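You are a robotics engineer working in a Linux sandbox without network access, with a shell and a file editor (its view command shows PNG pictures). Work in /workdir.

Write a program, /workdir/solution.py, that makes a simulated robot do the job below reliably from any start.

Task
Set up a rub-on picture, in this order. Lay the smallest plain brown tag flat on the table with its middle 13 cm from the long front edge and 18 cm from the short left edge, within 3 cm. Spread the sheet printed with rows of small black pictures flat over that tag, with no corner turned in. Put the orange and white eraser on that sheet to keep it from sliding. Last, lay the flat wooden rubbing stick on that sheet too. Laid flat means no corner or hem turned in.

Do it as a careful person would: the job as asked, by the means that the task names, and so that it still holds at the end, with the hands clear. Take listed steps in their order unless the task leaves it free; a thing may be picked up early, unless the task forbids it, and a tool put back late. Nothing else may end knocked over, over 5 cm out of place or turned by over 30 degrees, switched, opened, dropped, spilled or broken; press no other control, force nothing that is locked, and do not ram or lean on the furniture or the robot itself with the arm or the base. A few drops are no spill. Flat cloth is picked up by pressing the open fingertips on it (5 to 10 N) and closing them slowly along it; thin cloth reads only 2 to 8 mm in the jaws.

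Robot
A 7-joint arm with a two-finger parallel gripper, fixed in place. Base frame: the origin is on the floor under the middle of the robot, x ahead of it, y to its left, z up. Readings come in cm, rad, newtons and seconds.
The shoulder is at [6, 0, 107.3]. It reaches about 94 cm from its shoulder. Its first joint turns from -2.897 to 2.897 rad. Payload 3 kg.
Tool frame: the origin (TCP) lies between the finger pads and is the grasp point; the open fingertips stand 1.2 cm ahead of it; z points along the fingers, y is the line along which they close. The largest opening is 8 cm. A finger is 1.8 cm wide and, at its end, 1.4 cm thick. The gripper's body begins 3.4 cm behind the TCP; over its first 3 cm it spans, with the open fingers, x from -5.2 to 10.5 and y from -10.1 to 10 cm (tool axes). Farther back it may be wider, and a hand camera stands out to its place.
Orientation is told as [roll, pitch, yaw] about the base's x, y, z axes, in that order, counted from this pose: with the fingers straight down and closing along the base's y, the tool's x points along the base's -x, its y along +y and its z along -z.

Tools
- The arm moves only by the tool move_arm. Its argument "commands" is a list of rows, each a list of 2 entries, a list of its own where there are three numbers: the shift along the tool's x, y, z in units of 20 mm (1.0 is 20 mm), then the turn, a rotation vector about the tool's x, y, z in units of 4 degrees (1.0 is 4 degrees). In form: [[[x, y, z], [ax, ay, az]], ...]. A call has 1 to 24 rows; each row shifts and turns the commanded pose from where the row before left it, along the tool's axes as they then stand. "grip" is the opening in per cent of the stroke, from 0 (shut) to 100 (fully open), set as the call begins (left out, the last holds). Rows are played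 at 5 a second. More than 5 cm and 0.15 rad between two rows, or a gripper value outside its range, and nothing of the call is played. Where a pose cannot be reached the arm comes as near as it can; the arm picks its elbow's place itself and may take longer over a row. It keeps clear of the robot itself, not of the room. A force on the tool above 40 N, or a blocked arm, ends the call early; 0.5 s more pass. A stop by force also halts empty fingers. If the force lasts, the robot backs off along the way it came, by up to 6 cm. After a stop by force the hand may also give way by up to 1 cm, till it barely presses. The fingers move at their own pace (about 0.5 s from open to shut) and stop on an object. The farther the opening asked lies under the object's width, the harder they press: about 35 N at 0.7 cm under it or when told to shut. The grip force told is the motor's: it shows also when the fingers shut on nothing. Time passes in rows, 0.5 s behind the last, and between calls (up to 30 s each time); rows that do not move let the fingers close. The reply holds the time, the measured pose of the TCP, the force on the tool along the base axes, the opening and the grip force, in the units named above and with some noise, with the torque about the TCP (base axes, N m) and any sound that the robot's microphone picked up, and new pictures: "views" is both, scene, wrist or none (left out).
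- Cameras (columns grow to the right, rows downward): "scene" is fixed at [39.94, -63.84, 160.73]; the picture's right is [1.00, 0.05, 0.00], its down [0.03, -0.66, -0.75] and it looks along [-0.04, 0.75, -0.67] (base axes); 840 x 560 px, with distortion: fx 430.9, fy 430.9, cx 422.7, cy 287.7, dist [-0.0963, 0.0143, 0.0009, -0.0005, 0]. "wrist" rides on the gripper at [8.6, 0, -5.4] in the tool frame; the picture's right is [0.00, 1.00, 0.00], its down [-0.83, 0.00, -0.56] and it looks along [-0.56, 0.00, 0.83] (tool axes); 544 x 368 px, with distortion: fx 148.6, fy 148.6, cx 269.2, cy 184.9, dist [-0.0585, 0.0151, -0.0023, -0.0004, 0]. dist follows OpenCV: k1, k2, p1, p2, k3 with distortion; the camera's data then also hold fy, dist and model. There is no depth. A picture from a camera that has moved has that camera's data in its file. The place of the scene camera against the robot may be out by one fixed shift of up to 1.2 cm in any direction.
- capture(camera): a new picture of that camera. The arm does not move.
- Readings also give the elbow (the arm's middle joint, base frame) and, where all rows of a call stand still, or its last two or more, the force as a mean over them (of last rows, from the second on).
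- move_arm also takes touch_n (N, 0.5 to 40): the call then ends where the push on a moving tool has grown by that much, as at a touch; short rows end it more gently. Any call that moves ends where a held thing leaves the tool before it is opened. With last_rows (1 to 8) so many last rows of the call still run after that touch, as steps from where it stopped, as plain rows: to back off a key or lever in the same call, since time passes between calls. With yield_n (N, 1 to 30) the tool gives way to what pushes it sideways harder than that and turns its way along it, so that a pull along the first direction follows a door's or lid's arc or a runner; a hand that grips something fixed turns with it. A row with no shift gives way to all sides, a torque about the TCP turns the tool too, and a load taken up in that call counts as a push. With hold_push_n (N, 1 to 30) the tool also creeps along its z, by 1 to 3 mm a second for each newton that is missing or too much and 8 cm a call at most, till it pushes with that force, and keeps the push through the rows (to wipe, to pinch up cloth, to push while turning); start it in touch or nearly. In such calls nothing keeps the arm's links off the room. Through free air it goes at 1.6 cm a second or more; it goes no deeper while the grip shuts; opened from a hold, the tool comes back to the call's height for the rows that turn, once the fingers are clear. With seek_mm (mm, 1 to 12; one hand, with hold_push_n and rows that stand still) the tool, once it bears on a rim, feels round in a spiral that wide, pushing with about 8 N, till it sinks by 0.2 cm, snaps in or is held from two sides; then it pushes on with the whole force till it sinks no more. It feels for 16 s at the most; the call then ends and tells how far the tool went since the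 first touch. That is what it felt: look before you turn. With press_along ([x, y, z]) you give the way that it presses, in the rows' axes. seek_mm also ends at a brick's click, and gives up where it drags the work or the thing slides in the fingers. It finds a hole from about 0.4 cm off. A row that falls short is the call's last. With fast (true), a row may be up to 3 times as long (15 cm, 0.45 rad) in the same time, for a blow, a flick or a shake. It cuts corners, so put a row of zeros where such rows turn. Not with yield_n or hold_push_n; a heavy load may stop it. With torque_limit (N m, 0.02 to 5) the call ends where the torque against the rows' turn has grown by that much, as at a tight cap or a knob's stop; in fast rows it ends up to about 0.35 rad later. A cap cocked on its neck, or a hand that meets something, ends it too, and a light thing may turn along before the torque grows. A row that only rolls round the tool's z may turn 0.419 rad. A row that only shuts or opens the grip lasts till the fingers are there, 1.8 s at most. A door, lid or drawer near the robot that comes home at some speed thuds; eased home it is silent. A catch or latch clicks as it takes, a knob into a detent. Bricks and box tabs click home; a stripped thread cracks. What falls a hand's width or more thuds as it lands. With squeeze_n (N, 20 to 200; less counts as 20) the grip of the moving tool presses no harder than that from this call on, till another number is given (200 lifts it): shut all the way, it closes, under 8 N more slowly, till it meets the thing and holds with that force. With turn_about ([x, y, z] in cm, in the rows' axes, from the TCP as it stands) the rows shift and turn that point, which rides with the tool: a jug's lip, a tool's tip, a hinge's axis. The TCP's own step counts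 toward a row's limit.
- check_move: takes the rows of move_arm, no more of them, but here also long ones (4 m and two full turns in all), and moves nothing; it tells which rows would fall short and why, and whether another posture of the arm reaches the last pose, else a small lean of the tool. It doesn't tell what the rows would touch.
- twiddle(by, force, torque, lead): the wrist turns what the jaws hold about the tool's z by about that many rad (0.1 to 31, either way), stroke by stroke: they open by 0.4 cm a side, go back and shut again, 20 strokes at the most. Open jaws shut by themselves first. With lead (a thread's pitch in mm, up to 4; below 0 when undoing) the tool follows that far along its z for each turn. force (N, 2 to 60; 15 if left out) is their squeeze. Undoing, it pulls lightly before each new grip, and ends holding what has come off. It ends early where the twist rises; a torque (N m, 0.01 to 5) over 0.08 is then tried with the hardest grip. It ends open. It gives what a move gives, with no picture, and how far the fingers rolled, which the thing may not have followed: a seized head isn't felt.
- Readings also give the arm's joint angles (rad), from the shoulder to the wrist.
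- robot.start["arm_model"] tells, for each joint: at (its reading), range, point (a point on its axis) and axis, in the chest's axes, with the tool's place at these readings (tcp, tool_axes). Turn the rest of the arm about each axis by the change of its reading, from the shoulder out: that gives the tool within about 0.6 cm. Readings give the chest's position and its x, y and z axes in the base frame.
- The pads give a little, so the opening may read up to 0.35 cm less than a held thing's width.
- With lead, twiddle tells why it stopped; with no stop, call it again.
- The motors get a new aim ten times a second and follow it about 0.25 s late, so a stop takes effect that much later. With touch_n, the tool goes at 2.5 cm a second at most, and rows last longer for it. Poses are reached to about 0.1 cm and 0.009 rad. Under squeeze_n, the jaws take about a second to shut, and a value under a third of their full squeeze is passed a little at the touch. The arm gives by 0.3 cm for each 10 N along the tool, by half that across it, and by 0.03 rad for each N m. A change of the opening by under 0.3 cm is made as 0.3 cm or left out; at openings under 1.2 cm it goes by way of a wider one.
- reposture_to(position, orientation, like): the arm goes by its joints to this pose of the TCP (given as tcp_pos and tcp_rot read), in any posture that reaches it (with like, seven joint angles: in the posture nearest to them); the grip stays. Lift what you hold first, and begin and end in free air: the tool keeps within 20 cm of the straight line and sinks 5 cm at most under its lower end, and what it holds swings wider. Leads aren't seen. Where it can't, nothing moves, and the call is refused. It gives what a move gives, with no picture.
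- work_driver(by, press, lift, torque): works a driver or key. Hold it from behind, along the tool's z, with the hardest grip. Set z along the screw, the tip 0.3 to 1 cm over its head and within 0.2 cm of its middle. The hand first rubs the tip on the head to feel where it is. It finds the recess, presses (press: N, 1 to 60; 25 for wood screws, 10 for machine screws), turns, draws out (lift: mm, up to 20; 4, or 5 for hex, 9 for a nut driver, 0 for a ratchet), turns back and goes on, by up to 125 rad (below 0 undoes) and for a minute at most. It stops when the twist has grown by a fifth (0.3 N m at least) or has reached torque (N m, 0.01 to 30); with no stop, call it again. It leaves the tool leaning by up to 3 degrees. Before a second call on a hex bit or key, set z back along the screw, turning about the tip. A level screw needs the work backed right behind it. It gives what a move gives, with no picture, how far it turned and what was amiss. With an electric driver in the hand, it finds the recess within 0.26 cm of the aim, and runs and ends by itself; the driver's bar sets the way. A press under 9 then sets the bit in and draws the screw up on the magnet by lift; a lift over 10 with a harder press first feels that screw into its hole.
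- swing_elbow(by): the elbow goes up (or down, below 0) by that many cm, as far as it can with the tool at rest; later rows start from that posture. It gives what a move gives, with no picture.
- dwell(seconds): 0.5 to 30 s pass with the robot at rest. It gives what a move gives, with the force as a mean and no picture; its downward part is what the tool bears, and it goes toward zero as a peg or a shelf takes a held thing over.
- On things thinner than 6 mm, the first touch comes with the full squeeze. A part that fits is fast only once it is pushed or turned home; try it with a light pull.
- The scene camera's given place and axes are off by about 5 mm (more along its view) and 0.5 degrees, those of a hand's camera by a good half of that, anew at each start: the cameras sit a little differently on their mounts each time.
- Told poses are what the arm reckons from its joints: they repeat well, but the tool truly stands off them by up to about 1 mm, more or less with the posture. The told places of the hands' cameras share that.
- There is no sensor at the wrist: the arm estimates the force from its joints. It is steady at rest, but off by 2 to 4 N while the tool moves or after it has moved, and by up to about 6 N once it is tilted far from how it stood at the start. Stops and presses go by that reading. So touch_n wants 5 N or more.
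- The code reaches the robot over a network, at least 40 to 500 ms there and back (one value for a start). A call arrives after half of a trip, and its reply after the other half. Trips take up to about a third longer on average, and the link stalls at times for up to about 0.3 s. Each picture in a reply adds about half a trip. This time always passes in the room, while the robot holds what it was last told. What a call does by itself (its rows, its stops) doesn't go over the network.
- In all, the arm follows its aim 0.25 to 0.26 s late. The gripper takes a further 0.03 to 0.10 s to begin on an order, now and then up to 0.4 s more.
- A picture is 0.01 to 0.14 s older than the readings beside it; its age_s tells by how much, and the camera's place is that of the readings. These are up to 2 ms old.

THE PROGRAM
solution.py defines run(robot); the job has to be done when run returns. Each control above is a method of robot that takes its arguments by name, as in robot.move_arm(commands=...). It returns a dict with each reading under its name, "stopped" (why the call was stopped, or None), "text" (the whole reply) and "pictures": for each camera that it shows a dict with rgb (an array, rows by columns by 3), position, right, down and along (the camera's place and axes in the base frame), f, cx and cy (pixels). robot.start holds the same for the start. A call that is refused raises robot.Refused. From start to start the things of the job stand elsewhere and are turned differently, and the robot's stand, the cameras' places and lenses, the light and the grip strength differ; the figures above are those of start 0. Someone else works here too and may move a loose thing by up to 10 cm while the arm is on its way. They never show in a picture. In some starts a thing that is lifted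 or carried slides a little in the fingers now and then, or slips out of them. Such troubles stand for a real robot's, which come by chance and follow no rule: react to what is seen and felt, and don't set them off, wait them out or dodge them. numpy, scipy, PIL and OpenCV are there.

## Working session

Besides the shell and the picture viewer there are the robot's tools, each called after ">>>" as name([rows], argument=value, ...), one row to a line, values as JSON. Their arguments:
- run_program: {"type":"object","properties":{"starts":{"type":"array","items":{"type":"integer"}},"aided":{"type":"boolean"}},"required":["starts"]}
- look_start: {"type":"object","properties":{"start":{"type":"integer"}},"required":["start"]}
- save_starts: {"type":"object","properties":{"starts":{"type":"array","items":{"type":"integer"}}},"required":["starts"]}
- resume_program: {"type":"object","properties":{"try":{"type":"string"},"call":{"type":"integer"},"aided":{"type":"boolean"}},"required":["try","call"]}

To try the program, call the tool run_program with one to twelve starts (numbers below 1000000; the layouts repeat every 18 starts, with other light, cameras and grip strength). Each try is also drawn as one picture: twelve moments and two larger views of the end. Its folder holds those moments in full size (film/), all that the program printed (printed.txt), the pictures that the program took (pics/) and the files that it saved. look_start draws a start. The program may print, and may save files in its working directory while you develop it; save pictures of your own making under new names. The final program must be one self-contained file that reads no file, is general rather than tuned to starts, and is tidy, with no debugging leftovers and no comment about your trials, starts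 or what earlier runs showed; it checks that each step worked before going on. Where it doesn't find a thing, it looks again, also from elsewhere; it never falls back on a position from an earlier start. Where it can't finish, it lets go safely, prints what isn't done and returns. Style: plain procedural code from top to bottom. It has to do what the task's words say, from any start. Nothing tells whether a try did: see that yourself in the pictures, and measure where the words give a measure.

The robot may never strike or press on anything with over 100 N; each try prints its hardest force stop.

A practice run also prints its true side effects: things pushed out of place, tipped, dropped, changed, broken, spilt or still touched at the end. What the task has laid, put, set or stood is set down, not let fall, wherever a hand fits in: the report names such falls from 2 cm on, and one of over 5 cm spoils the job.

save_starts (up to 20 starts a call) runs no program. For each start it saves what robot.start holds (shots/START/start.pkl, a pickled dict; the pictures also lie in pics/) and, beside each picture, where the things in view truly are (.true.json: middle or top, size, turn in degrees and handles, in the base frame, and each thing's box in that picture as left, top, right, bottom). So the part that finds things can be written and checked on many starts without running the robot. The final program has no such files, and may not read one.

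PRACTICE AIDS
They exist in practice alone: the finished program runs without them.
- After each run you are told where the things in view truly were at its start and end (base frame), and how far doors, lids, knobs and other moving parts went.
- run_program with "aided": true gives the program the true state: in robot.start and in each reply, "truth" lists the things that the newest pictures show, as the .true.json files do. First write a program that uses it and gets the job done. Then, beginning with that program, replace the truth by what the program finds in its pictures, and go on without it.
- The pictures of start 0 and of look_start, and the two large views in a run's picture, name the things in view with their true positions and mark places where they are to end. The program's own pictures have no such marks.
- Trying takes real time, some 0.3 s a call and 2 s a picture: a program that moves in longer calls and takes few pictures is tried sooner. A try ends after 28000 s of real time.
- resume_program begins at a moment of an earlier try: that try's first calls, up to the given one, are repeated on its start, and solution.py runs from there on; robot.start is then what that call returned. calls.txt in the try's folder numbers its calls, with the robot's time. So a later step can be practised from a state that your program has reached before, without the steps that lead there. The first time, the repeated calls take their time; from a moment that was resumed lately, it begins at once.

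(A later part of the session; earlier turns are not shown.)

>>> run_program(starts=[0], aided=true)

```text
start 0: the program crashed; ended at 159 s after 85 calls; force stops 1, the hardest at 40 N; side effects: none; picture: runs/011_start0/film.png
truly, at the start (base frame, cm): small tag middle [18.2, 60.4, 90.1], turned -45.0 degrees; near left table corner top [14.1, 45.3, 90.0], turned -45.0 degrees; rub-on transfer sheet middle [36.1, 29.0, 90.0], its own corners [[24.6, 23.2, 90.1], [37.7, 16.3, 90.0], [47.5, 34.8, 90.0], [34.4, 41.7, 90.1]], 100% lying open; eraser middle [55.2, 29.4, 90.6], turned 17.0 degrees; wooden rubbing stick middle [50.9, 18.4, 93.1], turned -45.0 degrees; mister button middle [22.2, 69.7, 103.4], slid to -0.0 (shut 0.0, open 0.7)
truly, at the end (base frame, cm): small tag middle [14.3, 45.5, 90.1], turned -135.0 degrees; near left table corner top [14.1, 45.3, 90.0], turned -45.0 degrees; rub-on transfer sheet middle [36.1, 29.0, 90.0], its own corners [[24.6, 23.2, 90.1], [37.7, 16.3, 90.0], [47.5, 34.8, 90.0], [34.4, 41.7, 90.1]], 100% lying open; eraser middle [55.2, 29.4, 90.6], turned 17.0 degrees; wooden rubbing stick middle [50.9, 18.4, 93.1], turned -45.0 degrees; sanding block middle [50.9, 18.4, 91.5], turned 45.0 degrees; cotton rag middle [38.1, 53.6, 90.1], its own corners [[27.3, 56.7, 90.1], [42.2, 43.5, 90.1], [42.6, 43.7, 90.3], [27.6, 56.6, 90.3]], 53% lying open; white backing paper middle [63.2, 44.7, 90.0], its own corners [[50.5, 42.6, 90.0], [60.9, 32.1, 90.0], [75.9, 46.8, 90.0], [65.6, 57.3, 90.0]], 100% lying open; sponge middle [51.2, 59.8, 91.6]; mister button middle [22.2, 69.7, 103.4], slid to -0.0 (shut 0.0, open 0.7)
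truly, parts that move: mister button slides from 0 (shut) to 7 (open) mm: -0 at the start, -0 to -0 on the way, -0 at the end
mishap: a move was stopped: stopped in row 4: the held thing left the tool; the commanded pose is now the measured one
mishap: the tag has moved
Traceback (most recent call last):
  File "solution.py", line 1319, in run
    repeat(robot, sheet_step)
    ~~~~~~^^^^^^^^^^^^^^^^^^^
  File "solution.py", line 1289, in repeat
    if step(robot, *arguments):
       ~~~~^^^^^^^^^^^^^^^^^^^
  File "solution.py", line 1268, in sheet_step
    slide_sheet(robot, overlapping(-1.5), CLEAR_PRESSES)
                                          ^^^^^^^^^^^^^
NameError: name 'CLEAR_PRESSES' is not defined
```

```bash
cd /workdir; ls runs/011_start0; cut -c1-230 runs/011_start0/log.txt | tail -n +24
```

```text
calls.txt
film
film.png
heights.npy
log.txt
pics
printed.txt
solution.py
  #23 note<fly t34.9 p[43.21, 17.07, 23.03] yaw265 tilt30 F[-2.5, 0.9, 3.0] w8.01/0 q1 1.21 q7 -2.65  
  #24 note<rest t35.7 p[43.18, 17.07, 23.02] yaw265 tilt30 F[-2.6, 0.8, 3.0] w8.01/0 q1 1.21 q7 -2.65  
    see tag (10.0 26.4 90) b0 s1.02 truth (9.9 26.3 90)
    see sheet (44.8 17.0 107) b0 s0.99 truth (44.8 16.9 107)
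    see eraser (57.8 30.9 61) b0 s0.90 truth (58.0 30.7 62)
    see stick (62.7 20.0 0) b3 s1.04 truth (62.8 19.9 0)
SURVEY origin [-7.44 48.93 90.17] angle -45.25 mount [ 0.16  0.34 -0.52] [ 0.01  0.13 -0.09] tallest 15.5
  #25 note<fly t42.6 p[14.22, 18.73, 23.01] yaw298 tilt30 F[0.1, -0.1, 1.6] w8.01/0 q1 1.74 q7 -2.85  
  #26 note<rest t44.1 p[14.15, 18.67, 23.0] yaw298 tilt30 F[-0.2, -0.1, 2.0] w8.01/0 q1 1.74 q7 -2.85  
    see eraser (57.1 31.0 48) b0 s0.78 truth (58.0 30.7 62)
    see tag (9.9 26.4 90) b0 s1.01 truth (9.9 26.3 90)
PLAN tag carry c0.2 off[-0.3  0.   1.2] skew0 h1.4 to (18.0 13.0 45) drag None
  #27 note<fly t50.5 p[9.94, 26.13, 23.01] yaw90 tilt0 F[-0.4, 0.1, 0.2] w8.01/0 q1 1.47 q7 0.58  
  #28 note<move t52.0 p[9.91, 26.05, 9.16] yaw90 tilt0 F[0.3, 0.5, 1.3] w8.01/0 q1 1.44 q7 0.57  
  #29 note<rest t52.8 p[9.93, 26.05, 9.21] yaw90 tilt0 F[0.3, 0.4, 1.4] w8.01/0 q1 1.44 q7 0.57  
    see tag (9.9 26.3 90) b0 s1.12 truth (9.9 26.3 90)
  #30 note<move t53.9 p[9.96, 26.08, 3.99] yaw90 tilt0 F[-0.6, -0.3, 1.4] w8.01/0 q1 1.43 q7 0.57  
  #31 note<rest t54.7 p[9.96, 26.06, 3.99] yaw90 tilt0 F[-0.5, -0.3, 1.0] w8.01/0 q1 1.43 q7 0.57  
    see tag (9.9 26.2 90) b0 s1.00 truth (9.9 26.3 90)
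  #32 note<move t56.0 p[9.87, 25.98, 2.33] yaw90 tilt0 F[-1.2, 0.9, 1.5] w8.01/0 q1 1.43 q7 0.58  
  #33 note<move t57.7 p[9.84, 25.98, 1.11] yaw90 tilt0 F[0.6, 0.4, 1.8] w8.01/0 q1 1.43 q7 0.57 stopped in row 5: the force on the tool changed by as much as was asked; the commanded pos 
  #34 note<move t58.4 p[9.84, 25.98, 1.2] yaw90 tilt0 F[0.7, -0.1, 1.1] w8.01/0 q1 1.43 q7 0.57  
  #35 note<rest t61.0 p[9.85, 25.99, 1.21] yaw90 tilt0 F[-0.1, 0.6, 0.4] w5.90/20 q1 1.43 q7 0.58  
  #36 note<move t62.1 p[9.84, 25.92, 2.65] yaw90 tilt0 F[-0.3, 1.3, -1.1] w5.90/20 q1 1.42 q7 0.57  
  #37 note<move t63.5 p[9.89, 21.08, 2.57] yaw83 tilt0 F[-0.8, 0.8, 1.7] w5.02/0 q1 1.47 q7 0.75 stopped in row 4: the held thing left the tool; the commanded pose is now the measured one 
MISHAP a move was stopped: stopped in row 4: the held thing left the tool; the commanded pose is now the measured one
  #38 note<rest t64.8 p[9.89, 21.09, 2.56] yaw83 tilt0 F[-0.5, 0.9, 1.6] w7.62/0 q1 1.47 q7 0.75  
  #39 note<move t66.8 p[9.86, 21.09, 22.97] yaw83 tilt0 F[-0.2, 0.5, 1.6] w7.62/0 q1 1.43 q7 0.76  
  #40 note<fly t72.4 p[14.4, 13.57, 23.03] yaw301 tilt30 F[-0.1, -0.5, 2.2] w7.62/0 q1 1.70 q7 -2.85  
  #41 note<rest t73.7 p[14.4, 13.58, 23.03] yaw301 tilt30 F[-0.2, -0.6, 2.2] w8.01/0 q1 1.70 q7 -2.85  
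    see eraser (57.0 31.0 47) b0 s0.72 truth (58.0 30.7 62)
    see tag (9.9 24.5 91) b0 s1.00 truth (9.9 24.4 90)
PLAN tag carry c0.2 off[-0.3  0.   1.2] skew0 h1.4 to (18.0 13.0 45) drag None
  #42 note<fly t80.1 p[9.94, 24.13, 22.97] yaw91 tilt0 F[1.0, -0.3, 0.8] w8.01/0 q1 1.40 q7 0.59  
  #43 note<move t81.7 p[9.87, 24.23, 9.32] yaw91 tilt0 F[-0.6, 0.1, 1.7] w8.01/0 q1 1.38 q7 0.60  
  #44 note<rest t82.4 p[9.87, 24.2, 9.28] yaw91 tilt0 F[-0.3, 0.1, 1.4] w8.01/0 q1 1.38 q7 0.60  
    see tag (9.8 24.5 90) b0 s1.13 truth (9.9 24.4 90)
  #45 note<move t83.5 p[9.88, 24.14, 4.05] yaw91 tilt0 F[0.2, 0.6, 0.8] w8.01/0 q1 1.37 q7 0.60  
  #46 note<rest t84.3 p[9.89, 24.13, 4.05] yaw91 tilt0 F[0.3, 0.6, 0.5] w8.01/0 q1 1.37 q7 0.60  
    see tag (4.1 19.8 84) b0 s1.19 truth (4.0 19.8 84)
MISHAP the tag has moved
  #47 note<move t86.5 p[9.89, 24.13, 22.87] yaw91 tilt0 F[-1.0, 0.5, -0.9] w8.01/0 q1 1.34 q7 0.60  
  #48 note<fly t91.9 p[9.27, 12.75, 22.98] yaw306 tilt30 F[-1.1, 0.4, 2.3] w8.01/0 q1 1.88 q7 -2.82  
  #49 note<rest t92.6 p[9.27, 12.77, 22.99] yaw306 tilt30 F[-1.1, 0.4, 2.1] w8.01/0 q1 1.88 q7 -2.82  
    see eraser (56.9 31.0 44) b0 s0.71 truth (58.0 30.7 62)
    see tag (4.1 19.8 83) b0 s1.03 truth (4.0 19.8 84)
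PLAN tag carry c0.2 off[-0.3  0.   1.2] skew0 h1.4 to (18.0 13.0 42) drag None
  #50 note<fly t99.2 p[4.0, 19.5, 23.0] yaw83 tilt0 F[-0.8, 0.3, -1.2] w8.01/0 q1 1.58 q7 0.84  
  #51 note<move t100.9 p[4.09, 19.59, 9.17] yaw83 tilt0 F[-0.5, 0.5, 0.6] w8.01/0 q1 1.47 q7 0.86  
  #52 note<rest t101.7 p[4.09, 19.57, 9.19] yaw83 tilt0 F[-0.5, 0.4, 0.7] w8.01/0 q1 1.47 q7 0.86  
    see tag (4.0 19.8 84) b0 s1.21 truth (4.0 19.8 84)
  #53 note<move t102.8 p[4.0, 19.55, 4.02] yaw83 tilt0 F[-0.2, 1.6, 1.7] w8.01/0 q1 1.46 q7 0.86  
  #54 note<rest t103.5 p[4.0, 19.53, 4.04] yaw83 tilt0 F[-0.1, 1.4, 1.5] w8.01/0 q1 1.46 q7 0.87  
    see tag (4.0 19.7 84) b0 s1.12 truth (4.0 19.8 84)
  #55 note<move t104.9 p[3.91, 19.45, 2.32] yaw83 tilt0 F[-0.2, -0.4, 1.8] w8.01/0 q1 1.46 q7 0.87  
  #56 note<move t106.4 p[3.98, 19.4, 1.09] yaw83 tilt0 F[-0.2, 1.0, 2.2] w8.01/0 q1 1.46 q7 0.87 stopped in row 5: the force on the tool passed its limit at 40 N (the readings are from af 
  #57 note<move t107.2 p[3.98, 19.4, 1.19] yaw83 tilt0 F[-0.3, 0.8, 1.8] w8.01/0 q1 1.46 q7 0.87  
  #58 note<rest t109.7 p[3.98, 19.38, 1.2] yaw83 tilt0 F[-0.3, 0.7, 1.8] w5.90/20 q1 1.46 q7 0.87  
  #59 note<move t110.9 p[3.99, 19.38, 2.58] yaw84 tilt0 F[-0.2, 0.0, 0.0] w5.90/20 q1 1.46 q7 0.86  
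  #60 note<move t114.6 p[17.74, 12.85, 2.57] yaw42 tilt0 F[-0.8, 0.9, 1.0] w5.90/20 q1 1.45 q7 1.45  
  #61 note<move t116.4 p[17.86, 12.82, 1.14] yaw42 tilt0 F[1.0, 0.7, 0.5] w5.90/20 q1 1.44 q7 1.45 stopped in row 6: the force on the tool changed by as much as was asked; the commanded pos 
  #62 note<move t117.2 p[17.84, 12.8, 1.25] yaw41 tilt0 F[0.0, 0.6, 0.1] w5.90/20 q1 1.44 q7 1.47  
  #63 note<rest t118.5 p[17.84, 12.82, 1.24] yaw41 tilt0 F[0.1, 0.7, 0.2] w7.59/0 q1 1.44 q7 1.47  
  #64 note<move t120.7 p[17.93, 12.83, 23.02] yaw41 tilt0 F[0.7, 1.5, 0.9] w7.59/0 q1 1.44 q7 1.47  
  #65 note<fly t127.1 p[19.63, 9.17, 22.98] yaw299 tilt30 F[1.0, -0.3, 1.4] w7.59/0 q1 1.70 q7 -2.76  
  #66 note<rest t128.4 p[19.62, 9.18, 22.98] yaw299 tilt30 F[1.1, -0.3, 1.2] w8.01/0 q1 1.70 q7 -2.76  
    see eraser (57.1 30.9 48) b0 s0.59 truth (58.0 30.7 62)
    see tag (18.2 13.2 41) b0 s1.06 truth (18.2 13.0 41)
PLAN tag carry c0.2 off[-0.3  0.   1.2] skew0 h1.4 to (18.0 13.0 0) drag None
  #67 note<fly t131.5 p[17.96, 12.96, 22.96] yaw221 tilt0 F[0.0, 0.5, 0.6] w8.01/0 q1 1.45 q7 -1.67  
  #68 note<move t133.1 p[18.0, 12.96, 9.27] yaw221 tilt0 F[0.4, 0.4, 1.2] w8.01/0 q1 1.43 q7 -1.68  
  #69 note<rest t133.8 p[17.97, 12.98, 9.26] yaw221 tilt0 F[0.5, 0.3, 1.0] w8.01/0 q1 1.43 q7 -1.68  
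    see tag (18.3 13.2 41) b0 s1.18 truth (18.2 13.0 41)
  #70 note<move t135.0 p[17.98, 12.97, 3.96] yaw221 tilt0 F[-0.3, 0.3, 0.8] w8.01/0 q1 1.42 q7 -1.68  
  #71 note<rest t135.8 p[17.99, 12.95, 3.98] yaw221 tilt0 F[-0.2, 0.2, 1.0] w8.01/0 q1 1.42 q7 -1.68  
    see tag (18.3 13.2 41) b0 s1.20 truth (18.2 13.0 41)
  #72 note<move t137.1 p[18.08, 13.06, 2.29] yaw221 tilt0 F[0.2, 1.2, 1.9] w8.01/0 q1 1.41 q7 -1.69  
  #73 note<move t138.8 p[18.0, 13.06, 1.09] yaw221 tilt0 F[-0.6, 0.7, 4.5] w7.98/0 q1 1.41 q7 -1.69 stopped in row 6: the force on the tool changed by as much as was asked; the commanded pos 
  #74 note<move t139.6 p[18.09, 12.97, 1.18] yaw221 tilt0 F[-0.6, 0.4, 2.0] w8.01/0 q1 1.41 q7 -1.69  
  #75 note<rest t142.1 p[18.08, 12.98, 1.19] yaw222 tilt0 F[-1.0, 0.9, 0.9] w5.90/17 q1 1.41 q7 -1.70  
  #76 note<move t143.3 p[18.09, 12.93, 2.56] yaw221 tilt0 F[-0.2, 1.4, -0.3] w5.90/18 q1 1.40 q7 -1.68  
  #77 note<move t145.4 p[17.62, 13.03, 2.6] yaw180 tilt0 F[-0.1, 0.3, 0.8] w5.90/17 q1 1.38 q7 -0.97  
  #78 note<move t147.2 p[17.67, 13.02, 1.12] yaw180 tilt0 F[0.0, 0.8, 1.4] w5.90/17 q1 1.37 q7 -0.96 stopped in row 6: the force on the tool changed by as much as was asked; the commanded pos 
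  #79 note<move t148.0 p[17.65, 13.02, 1.25] yaw180 tilt0 F[0.0, 0.6, 0.3] w5.90/17 q1 1.37 q7 -0.96  
  #80 note<rest t149.3 p[17.65, 13.02, 1.25] yaw180 tilt0 F[0.1, 0.5, 0.5] w7.62/0 q1 1.37 q7 -0.96  
  #81 note<move t151.5 p[17.65, 13.09, 23.05] yaw180 tilt0 F[-0.9, -0.2, -0.1] w7.62/0 q1 1.33 q7 -0.98  
  #82 note<fly t154.6 p[19.66, 9.16, 23.01] yaw299 tilt30 F[0.8, 0.5, 1.5] w7.62/0 q1 1.72 q7 -2.73  
  #83 note<rest t155.9 p[19.66, 9.16, 23.01] yaw299 tilt30 F[0.8, 0.6, 1.5] w8.01/0 q1 1.72 q7 -2.73  
    see eraser (57.1 30.9 46) b0 s0.60 truth (58.0 30.7 62)
    see tag (17.8 13.1 -0) b0 s1.02 truth (17.7 13.0 0)
  #84 note<fly t157.9 p[43.93, 17.14, 22.96] yaw263 tilt30 F[-1.7, 0.4, 2.4] w8.01/0 q1 1.09 q7 -2.75  
  #85 note<rest t158.6 p[43.88, 17.15, 22.95] yaw264 tilt30 F[-1.5, 0.5, 2.4] w8.01/0 q1 1.09 q7 -2.75  
    see eraser (57.8 30.8 62) b0 s0.92 truth (58.0 30.7 62)
    see sheet (44.7 17.0 107) b0 s1.00 truth (44.8 16.9 107)
    see tag (18.2 13.2 -0) b0 s1.10 truth (17.7 13.0 0)
SHEET overlap -14.16 aside 4.01 square False covered False
```

View /workdir/runs/011_start0/film.png

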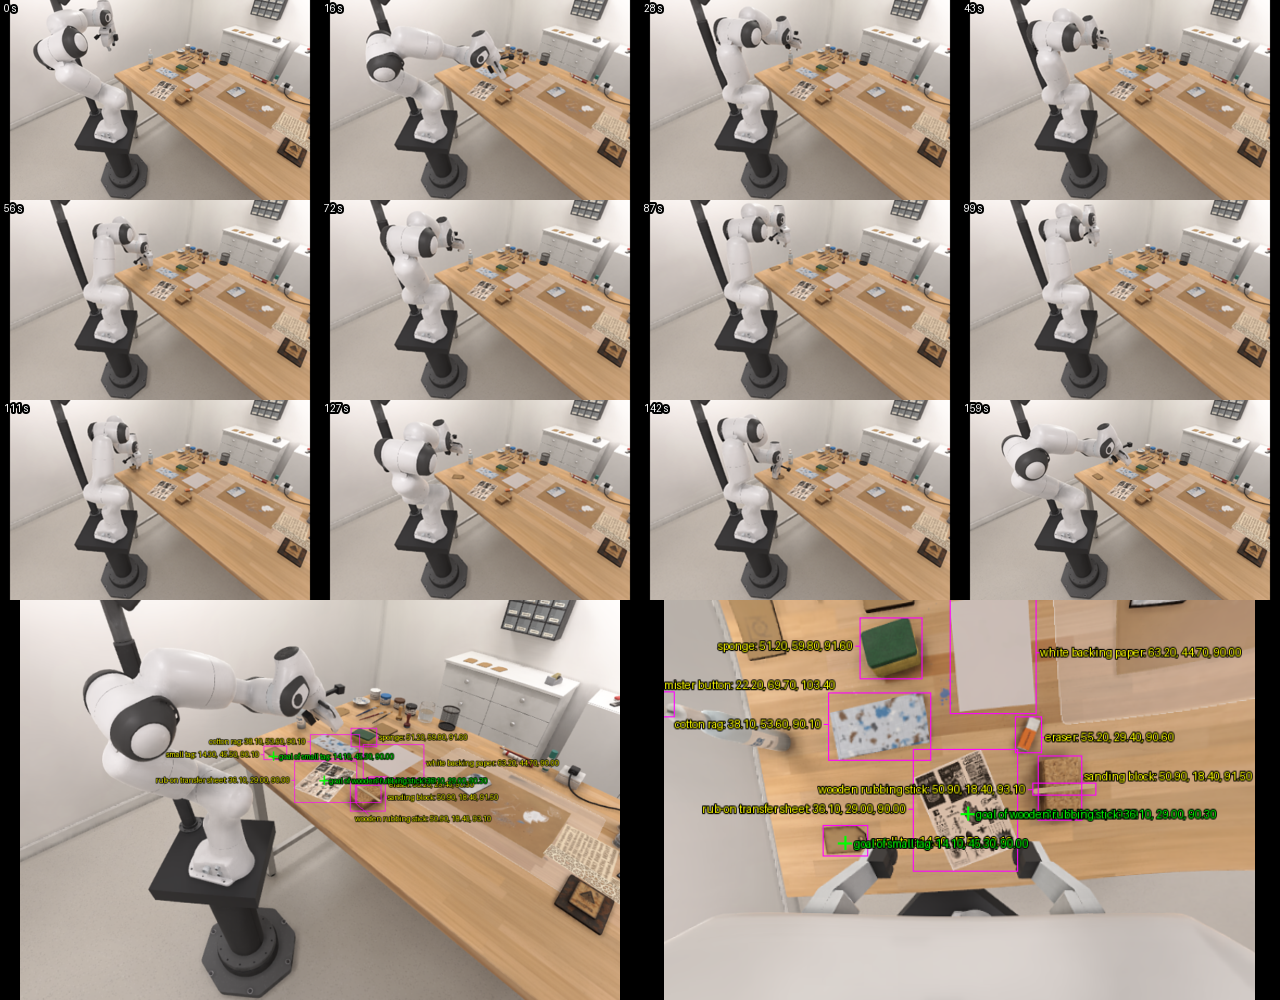

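```bash
cd /workdir; ls; ls src dev runs | head -120; wc -l src/*; cat src/a_head.py
```

```text
dev
pics
runs
shots
solution.py
src
start0
dev:
build.py
cam.py
common.py
data.py
e1.py
e2.py
e3.py
e4.py
e5.py
e6.py
e7.py
e8.py
layouts.py
lib0.py
m.png
m1.png
m2.png
m3.png
montage.py
t1.py
t10.py
t11.py
t2.py
t3.py
t4.py
t5.py
t6.py
t7.py
t8.py
t9.py
v1.py

runs:
002_start3
003_start0
004_start0
005_start0
006_start0
007_start0
008_start16
009_start1
009_start11
009_start13
009_start14
009_start5
009_start7
010_start19
010_start21
010_start22
010_start26
010_start30
010_start32
010_start33
010_start34
011_start0

src:
a_head.py
b_see.py
c_cal.py
d_find.py
e_map.py
f_arm.py
g_plan.py
h_move.py
i_look.py
j_job.py
z_debug.py
   93 src/a_head.py
  145 src/b_see.py
   41 src/c_cal.py
  128 src/d_find.py
   40 src/e_map.py
  101 src/f_arm.py
  264 src/g_plan.py
  116 src/h_move.py
  160 src/i_look.py
  241 src/j_job.py
   56 src/z_debug.py
 1385 total
"""Sets up a rub-on picture: tag on its spot, printed sheet over it, eraser and stick on the sheet.

Lengths are in cm, angles in rad. Once the table is found, everything is told in its frame: the
origin is the near left corner of its top, x runs along the front edge, y along the left edge.
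"""
import cv2
import numpy as np
from scipy import ndimage, optimize, sparse
from scipy.sparse import csgraph
from scipy.spatial.transform import Rotation

GOAL = np.array([18.0, 13.0])

# Length, width and thickness of the things of the job.
SIZE = {'tag': (10.0, 6.0, 0.3), 'sheet': (21.0, 14.8, 0.0),
        'eraser': (6.2, 2.2, 1.2), 'stick': (11.4, 1.0, 0.2)}

# The likeness from which a match counts as the thing.
SURE = {'tag': 0.75, 'sheet': 0.8, 'eraser': 0.45, 'stick': 0.55}

# Opening on the way down, places along the thing to grip it at, skews (degrees) that the closing
# fingers straighten, how far the fingertips come off the surface before they shut, and how much
# it matters that they land on the bare table.
GRIP = {'tag': {'opening': 8.0, 'along': (-3.5, -2.0, -0.3, 1.5), 'skews': (0,), 'lift': 0.1, 'fuss': 10},
        'eraser': {'opening': 4.4, 'along': (-1.2, 0.0, 1.2), 'skews': (0, -15, 15, -30, 30), 'lift': 0.3, 'fuss': 1},
        'stick': {'opening': 3.6, 'along': (-1.5, 0.0, 1.5), 'skews': (0,), 'lift': 0.05, 'fuss': 3}}
EASY_GRIP = 7.0
RELEASE = 1.6
CARRY_LOW, CARRY_HIGH = 1.4, 4.2

# The arm: usable length from shoulder to wrist, the wrist's place from the TCP, and the yaws
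# (from the direction in which the arm points) that its last joint allows.
ARM_LENGTH, WRIST_BEHIND, WRIST_ASIDE, WRIST_RADIUS = 70.6, 20.7, 8.8, 6.5
YAW_MIDDLE, YAW_SPAN = np.radians(45), np.radians(147)

# The hand in tool axes: its camera, and boxes round its body and what stands out from it.
CAMERA = np.array([8.6, 0.0, -5.4])
BODY_BOXES = [((-2.0, 2.0), (-10.1, 10.1), (-5.4, -3.4)), ((-2.8, 2.8), (-10.1, 10.1), (-11.0, -7.0)),
              ((-5.2, -3.2), (-1.7, 1.7), (-8.2, -4.4)), ((4.0, 6.0), (-1.0, 1.0), (-10.0, -7.0)),
              ((7.2, 10.6), (-1.6, 1.6), (-8.4, -4.6)), ((-3.0, 3.0), (-9.0, -5.0), (-15.0, -11.0))]
LEAST_ROOM = 1.0

# The part of the table's plane that is mapped, and the spacing of the map's levels.
MAPPED = ((-4.0, -4.0), (84.0, 80.0))
LEVEL = 0.5

UP = np.array([0.0, 0.0, 1.0])
FINGERS_DOWN = np.diag([-1.0, 1.0, -1.0])

state = {}


# ---------------------------------------------------------------- geometry

def heading(angle):
    return np.array([np.cos(angle), np.sin(angle)])


def angle_of(vector):
    return np.arctan2(vector[1], vector[0])


def wrap(angle, period=2 * np.pi):
    return (angle + period / 2) % period - period / 2


def turned(angle):
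    return Rotation.from_rotvec(angle * UP).as_matrix()


def placed(points, pose):
    """Points given in a thing's own axes, with the thing at pose (x, y, angle)."""
    c, s = np.cos(pose[2]), np.sin(pose[2])
    return np.asarray(points, float) @ np.array([[c, s], [-s, c]]) + pose[:2]


def own_axes(points, pose):
    return placed(np.asarray(points, float) - pose[:2], np.array([0, 0, -pose[2]]))


def lattice(*spans, step):
    """Points that fill the box with these (low, high) spans, its faces included."""
    axes = [np.linspace(a, b, int(np.ceil((b - a) / step)) + 1) for a, b in spans]
    return np.stack(np.meshgrid(*axes, indexing='ij'), -1).reshape(-1, len(spans))


def finger_boxes(opening):
    half = opening / 2
    boxes = [((-0.9, 0.9), (half, half + 1.4), (-0.8, 1.2)),
             ((-1.0, 1.0), (half, half + 2.1), (-2.0, -0.8)),
             ((-1.1, 1.1), (half + 0.4, half + 2.8), (-3.4, -2.0))]
    return boxes + [(x, (-y[1], -y[0]), z) for x, y, z in boxes]
```

```bash
cd /workdir; cat src/b_see.py src/c_cal.py src/d_find.py
```

```text
# ---------------------------------------------------------------- pictures

def project(view, points):
    """Pixel column, pixel row and depth of points."""
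    x, y, depth = np.moveaxis((points - view['position']) @ view['axes'], -1, 0)
    x, y = x / np.maximum(depth, 0.1), y / np.maximum(depth, 0.1)
    k1, k2, p1, p2, k3 = view['dist']
    r = np.minimum(x * x + y * y, 9.0)
    gain = 1 + r * (k1 + r * (k2 + r * k3))
    return (view['cx'] + view['f'] * (x * gain + 2 * p1 * x * y + p2 * (r + 2 * x * x)),
            view['cy'] + view['fy'] * (y * gain + p1 * (r + 2 * y * y) + 2 * p2 * x * y), depth)


def make_view(picture, position, rotation, opening):
    """A picture in three channels (lightness, redness, yellowness; logarithmic, with the
    table's wood at zero), blank where the hand is in the way. Poses are in the base frame."""
    view = {key: picture[key] for key in ('f', 'fy', 'cx', 'cy', 'dist')}
    view['position'] = np.array(picture['position'], float)
    view['axes'] = np.array([picture['right'], picture['down'], picture['along']], float).T
    hidden = np.zeros(picture['rgb'].shape[:2], np.uint8)
    for box in finger_boxes(opening) + [((-2.0, 2.2), (-10.5, 10.5), (-8.0, -3.3))]:
        column, row, _ = project(view, lattice(*box, step=1.0) @ rotation.T + position)
        hull = cv2.convexHull(np.int32(np.stack([column, row], -1)))
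        cv2.fillConvexPoly(hidden, hull, 1)
    hidden = cv2.dilate(hidden, np.ones((15, 15), np.uint8)) > 0
    red, green, blue = np.moveaxis(np.log(picture['rgb'].astype(np.float32) + 4), -1, 0)
    colour = np.dstack([(red + green + blue) / 3, red - green, green - blue])
    warmth = warmth_of(colour) - np.median(warmth_of(colour[hidden]))
    wood = ~hidden & (warmth > 0.3) & (warmth < 0.7) & (colour[..., 0] > 4.0)
    grey_hand = np.median(colour[hidden], axis=0)
    colour -= np.median(colour[wood], axis=0) if wood.sum() > 500 else grey_hand + (0, 0.2, 0.25)
    colour[hidden] = np.nan
    view['colour'] = colour
    return view


def move_view(view, origin, angle):
    """Tells the view's camera in a frame that has this origin and is turned by this angle."""
    view['position'] = turned(-angle) @ (view['position'] - origin)
    view['axes'] = turned(-angle) @ view['axes']


def make_grid(low, high, step):
    xs, ys = (np.arange(a, b + step / 2, step) for a, b in zip(low, high))
    return {'low': np.array(low, float), 'step': step,
            'xy': np.stack(np.meshgrid(xs, ys), -1)}


def read(image, grid, points, outside=np.nan):
    """Values of an image that lies on the grid, at these points."""
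    cells = np.moveaxis((points - grid['low']) / grid['step'], -1, 0)[::-1]
    return ndimage.map_coordinates(image, cells, order=1, cval=outside, output=np.float32)


def from_above(view, grid, height):
    """What the view shows of the level plane at this height; NaN where it shows nothing."""
    points = np.dstack([grid['xy'], np.full(grid['xy'].shape[:2], height)])
    column, row, depth = project(view, points)
    image = cv2.remap(view['colour'], np.float32(column), np.float32(row), cv2.INTER_LINEAR,
                      borderMode=cv2.BORDER_CONSTANT, borderValue=(np.nan,) * 3)
    ray = points - view['position']
    image[(depth < 1) | (np.hypot(ray[..., 0], ray[..., 1]) > -2.2 * ray[..., 2])] = np.nan
    return image


def blur(image, cells):
    """Gaussian blur that leaves blanks blank and doesn't spread them."""
    known = np.isfinite(image)
    total = cv2.GaussianBlur(np.where(known, image, 0).astype(np.float32), (0, 0), cells)
    weight = cv2.GaussianBlur(known.astype(np.float32), (0, 0), cells)
    return np.where(known, total / np.maximum(weight, 1e-6), np.nan)


def middle_value(images):
    """Median over a stack of images, blanks left out."""
    stack = np.sort(images, axis=0)
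    count = np.isfinite(stack).sum(0, keepdims=True)
    low = np.take_along_axis(stack, np.maximum(count - 1, 0) // 2, 0)
    high = np.take_along_axis(stack, count // 2, 0)
    return (low[0] + high[0]) / 2


def disc(cells):
    size = 2 * int(round(cells)) + 1
    return cv2.getStructuringElement(cv2.MORPH_ELLIPSE, (size, size))


def warmth_of(image):
    return image[..., 1] + image[..., 2]


# ---------------------------------------------------------------- the table

def table_height(views, grid, heights):
    """The height at which the views agree best about the details on the wooden top."""
    scores = []
    for height in heights:
        details = []
        for view in views:
            image = from_above(view, grid, height)
            detail = blur(image[..., 0], 0.8) - blur(image[..., 0], 3)
            details.append(np.where(blur(warmth_of(image), 8) > -0.3, detail, np.nan))
        details = np.clip(details, -0.3, 0.3)
        shared = (np.isfinite(details).sum(0) - 1) * np.nansum(details ** 2, 0)
        scores.append((np.nansum(details, 0) ** 2 - np.nansum(details ** 2, 0)).sum()
                      / max(shared.sum(), 1e-6))
    return heights[int(np.argmax(scores))]


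def table_corner(views, grid, height, stand):
    """Near left corner of the top and the direction of its front edge, or None.

    The table's sides show only from outside, so the top is what no view takes for floor."""
    warmth = np.array([blur(warmth_of(from_above(v, grid, height)), 0.7) for v in views])
    seen = np.isfinite(warmth).any(0)
    warmth = np.sort(warmth, axis=0)
    warmth = np.where(np.isfinite(warmth[3]), warmth[1], warmth[0])
    labels, count = ndimage.label(cv2.morphologyEx(np.uint8(warmth > -0.24), cv2.MORPH_OPEN, disc(2)))
    if count == 0:
        return None
    top = ndimage.binary_fill_holes(labels == 1 + np.argmax(np.bincount(labels.ravel())[1:]))
    rim = top & ~ndimage.binary_erosion(top) & ndimage.binary_erosion(seen, iterations=3)
    smooth = blur(np.float32(top), 2.5)
    inward = np.stack(np.gradient(smooth)[::-1], -1)[rim]
    inward /= np.maximum(np.linalg.norm(inward, axis=1, keepdims=True), 1e-6)
    points = grid['xy'][rim] - inward * grid['step'] / 2

    def straight_edge(direction):
        offsets = np.sort(points[inward @ direction > 0.9] @ direction)
        if len(offsets) == 0:
            return 0, 0.0
        counts = np.searchsorted(offsets, offsets + 0.9) - np.arange(len(offsets))
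        first = int(np.argmax(counts))
        return counts[first] * grid['step'], offsets[first:first + counts[first]].mean()

    best, most = None, 0
    for angle in np.radians(np.arange(-180, 180, 0.25)):
        along, across = heading(angle), heading(angle + np.pi / 2)
        (left_length, left), (front_length, front) = straight_edge(along), straight_edge(across)
        if (min(left_length, front_length) > 12 and left_length + front_length > most
                and stand @ across < front and stand @ along > left):
            best, most = np.append(left * along + front * across, angle), left_length + front_length
    return best


def remount(view, error):
    """Corrects the view's camera by a shift and a turn, both told in the camera's own axes."""
    view['position'] = view['position'] + view['axes'] @ error[:3]
    view['axes'] = view['axes'] @ Rotation.from_rotvec(error[3:6]).as_matrix()


def mount_error(views, grid):
    """The camera's shift and turn on its mount and the table's height that make the views agree."""
    lightness = np.array([from_above(view, grid, 0.0)[..., 0] for view in views])
    details = np.array([blur(image, 1.2) - blur(image, 5) for image in lightness])
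    images = np.uint8(np.clip(128 + 250 * np.nan_to_num([middle_value(details), *details]), 0, 255))
    marks = cv2.goodFeaturesToTrack(images[0], 150, 0.01, 10, blockSize=7)
    numbers, rays, places, axes = [], [], [], []
    for view, image, detail in zip(views, images[1:], details):
        found, tracked, _ = cv2.calcOpticalFlowPyrLK(images[0], image, marks, None, winSize=(17, 17), maxLevel=1)
        for number in np.flatnonzero(tracked):
            mark, spot = marks[number, 0], found[number, 0]
            patches = cv2.getRectSubPix(images[0], (17, 17), mark), cv2.getRectSubPix(image, (17, 17), spot)
            if (np.isfinite(cv2.getRectSubPix(np.float32(detail), (21, 21), spot)).all()
                    and cv2.matchTemplate(*patches, cv2.TM_CCOEFF_NORMED)[0, 0] > 0.75):
                numbers.append(number)
                rays.append((np.append(grid['low'] + grid['step'] * spot, 0) - view['position']) @ view['axes'])
                places.append(view['position'])
                axes.append(view['axes'])
    if len(numbers) < 60:
        return np.zeros(7)
    numbers, rays, places, axes = map(np.array, (numbers, rays, places, axes))
    counts = np.bincount(numbers)[numbers]
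    usual = np.array([0.3, 0.3, 0.3, 0.006, 0.006, 0.006, 1.0])

    def scatter(scaled):
        error = scaled * usual
        origins = places + axes @ error[:3]
        ways = np.einsum('nij,nj->ni', axes, Rotation.from_rotvec(error[3:6]).apply(rays))
        hits = (origins + ways * (error[6] - origins[:, 2:]) / ways[:, 2:])[:, :2]
        offsets = [hit - np.bincount(numbers, hit)[numbers] / counts for hit in hits.T]
        return np.concatenate([*offsets, 0.05 * scaled])

    return optimize.least_squares(scatter, np.zeros(7), loss='cauchy', f_scale=0.1).x * usual


# ---------------------------------------------------------------- finding the things

def ramp(values, zero, one):
    return np.clip((values - zero) / (one - zero), 0, 1)


def box_points(length, width, step, middle=0.0):
    return lattice((middle - length / 2, middle + length / 2), (-width / 2, width / 2), step=step)


def rim_points(corners, step=0.25):
    corners = np.asarray(corners, float)
    return np.vstack([np.linspace(a, b, int(np.linalg.norm(b - a) / step) + 1, endpoint=False)
                      for a, b in zip(corners, np.roll(corners, -1, axis=0))])


def box_rim(length, width, middle=0.0):
    return rim_points(np.array([[1, 1], [-1, 1], [-1, -1], [1, -1]]) * (length / 2, width / 2) + (middle, 0))


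def cues(name, image, step):
    """Maps (0 to 1) of what tells the thing from its surroundings."""
    light, red, yellow = np.moveaxis(blur(image, 0.6), -1, 0)
    if name == 'tag':
        line, patch = (cv2.morphologyEx(np.nan_to_num(light), cv2.MORPH_CLOSE, disc(radius / step)) - light
                       for radius in (0.7, 3.6))
        brown = np.exp(-((red - 0.02) / 0.08) ** 2 - ((yellow - 0.06) / 0.12) ** 2)
        return [np.tanh(line / 0.15), brown * ramp(patch, 0.04, 0.14)]
    if name == 'sheet':
        spread = np.sqrt(np.maximum(blur(light ** 2, 1 / step) - blur(light, 1 / step) ** 2, 0))
        return [ramp(red + yellow, -0.05, -0.24), ramp(spread, 0.08, 0.2)]
    if name == 'eraser':
        return [ramp(red, 0.14, 0.3), ramp(red + yellow, -0.25, -0.45) * ramp(light, -0.05, 0.28)]
    return [np.exp(-((red + 0.065) / 0.045) ** 2 - ((yellow + 0.04) / 0.07) ** 2) * ramp(light, -0.5, -0.2)]


def tag_rim(grown):
    end, side, cut = 5 + grown, 3 + grown, 2 + 0.6 * grown
    return rim_points([(-end, -side), (end - cut, -side), (end, cut - side),
                       (end, side - cut), (end - cut, side), (-end, side)])


def pattern(name):
    """The thing's look in its own axes, as parts: (points, number of the cue, weight)."""
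    length, width, _ = SIZE[name]
    if name == 'tag':
        eyelet = 0.4 * heading(np.arange(24) * np.pi / 12).T + (3.8, 0)
        face = box_points(6.4, 4.0, 0.5, middle=-0.8)
        return [(np.vstack([tag_rim(-0.15), eyelet]), 0, 0.8), (face, 0, -0.8),
                (np.vstack([face, tag_rim(-0.6)]), 1, 0.6), (tag_rim(0.7), 1, -0.6)]
    if name == 'sheet':
        within, around = (np.vstack([box_rim(length + side * d, width + side * d) for d in (0.3, 0.7, 1.6)])
                          for side in (-1, 1))
        return [(within, 0, 0.6), (around, 0, -0.6), (box_points(length - 3, width - 3, 0.7), 1, 0.6)]
    if name == 'eraser':
        around = np.vstack([box_rim(3.8 + d, width + d, middle=-1.1) for d in (0.5, 1.2)])
        return [(box_points(3.6, 2.0, 0.25, middle=-1.1), 0, 0.8), (around, 0, -0.8),
                (box_points(1.8, 1.8, 0.25, middle=2.0), 1, 0.4), (box_rim(3.0, 3.0, middle=2.0), 1, -0.4)]
    around = np.vstack([box_rim(length + d, width + d) for d in (0.5, 1.0)])
    ends = np.vstack([box_points(1.2, 0.6, 0.2, middle=side * (length / 2 + 0.8)) for side in (-1, 1)])
    return [(box_points(length - 0.2, 0.6, 0.2), 0, 1.2), (around, 0, -1.0), (ends, 0, -0.2)]


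def likeness(parts, maps, grid, pose, least_seen):
    """How well the maps show the pattern at this pose: about 1 for the thing itself."""
    score = 0.0
    for points, cue, weight in parts:
        values = read(maps[cue], grid, placed(points, pose))
        seen = np.isfinite(values)
        score += weight * values[seen].sum() / max(seen.sum(), least_seen * len(points) if weight > 0 else 1)
    return score


def rough_matches(parts, maps, grid, allowed, angles):
    """The few most promising poses whose middles lie on allowed cells."""
    step = 2 * grid['step']
    reach = int(max(np.linalg.norm(points, axis=1).max() for points, _, _ in parts) / step) + 1
    coarse = [cv2.GaussianBlur(np.float32(np.nan_to_num(image)), (0, 0), 0.8)[::2, ::2] for image in maps]
    peaks = []
    for angle in angles:
        kernels = np.zeros((len(maps), 2 * reach + 1, 2 * reach + 1), np.float32)
        for points, cue, weight in parts:
            cells = np.int32(np.round(placed(points, np.array([0, 0, angle])) / step)) + reach
            np.add.at(kernels[cue], (cells[:, 1], cells[:, 0]), weight / len(points))
        score = sum(cv2.filter2D(image, -1, kernel, borderType=cv2.BORDER_CONSTANT)
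                    for image, kernel in zip(coarse, kernels))
        score = np.where(allowed[::2, ::2], score, -9)
        tops = score == cv2.dilate(score, np.ones((5, 5), np.uint8))
        order = np.argsort(-score[tops])[:3]
        peaks += [(value, *xy, angle) for value, xy in zip(score[tops][order], grid['xy'][::2, ::2][tops][order])]
    chosen = []
    for peak in np.array(sorted(peaks, reverse=True))[:, 1:]:
        if len(chosen) < 5 and all(np.linalg.norm(peak[:2] - other[:2]) > 1.5 or abs(wrap(peak[2] - other[2])) > 0.35
                                   for other in chosen):
            chosen.append(peak)
    return chosen


def find(name, views, middle, radius, bases=(0.0,), hidden_by=None, least_seen=0.7):
    """Looks for the thing within the radius, lying at one of the base heights.

    Gives the best match: its pose, the height that it lies on and its likeness."""
    length, _, thickness = SIZE[name]
    step = 0.25 if name == 'sheet' else 0.2
    span = radius + 0.65 * length + 1
    grid = make_grid(np.maximum(np.subtract(middle, span), 0.5), np.add(middle, span), step)
    allowed = np.linalg.norm(grid['xy'] - middle, axis=-1) <= radius
    angles = np.radians(np.arange(0, 180, 4) if name in ('sheet', 'stick') else np.arange(0, 360, 9))
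    parts, results = pattern(name), []
    for base in bases:
        maps = middle_value([cues(name, from_above(view, grid, base + thickness), step) for view in views])
        if hidden_by is not None:
            maps[:, inside(grid['xy'], 'sheet', hidden_by, 0.4)] = np.nan
        for guess in rough_matches(parts, maps, grid, allowed, angles):
            fit = optimize.minimize(lambda pose: -likeness(parts, maps, grid, pose, least_seen), guess,
                                    method='Nelder-Mead',
                                    options={'initial_simplex': guess + np.diag([0.3, 0.3, 0.05, 0])[:, :3],
                                             'xatol': 0.005, 'fatol': 0.001, 'maxfev': 120})
            results.append({'pose': fit.x, 'base': base, 'score': -fit.fun})
    state['all'] = results  # DBG
    return max(results, key=lambda result: result['score'])


def inside(points, name, pose, margin=0.0):
    """Which points lie within the thing's outline, grown by the margin."""
    return (np.abs(own_axes(points, pose)) < np.array(SIZE[name][:2]) / 2 + margin).all(-1)
```

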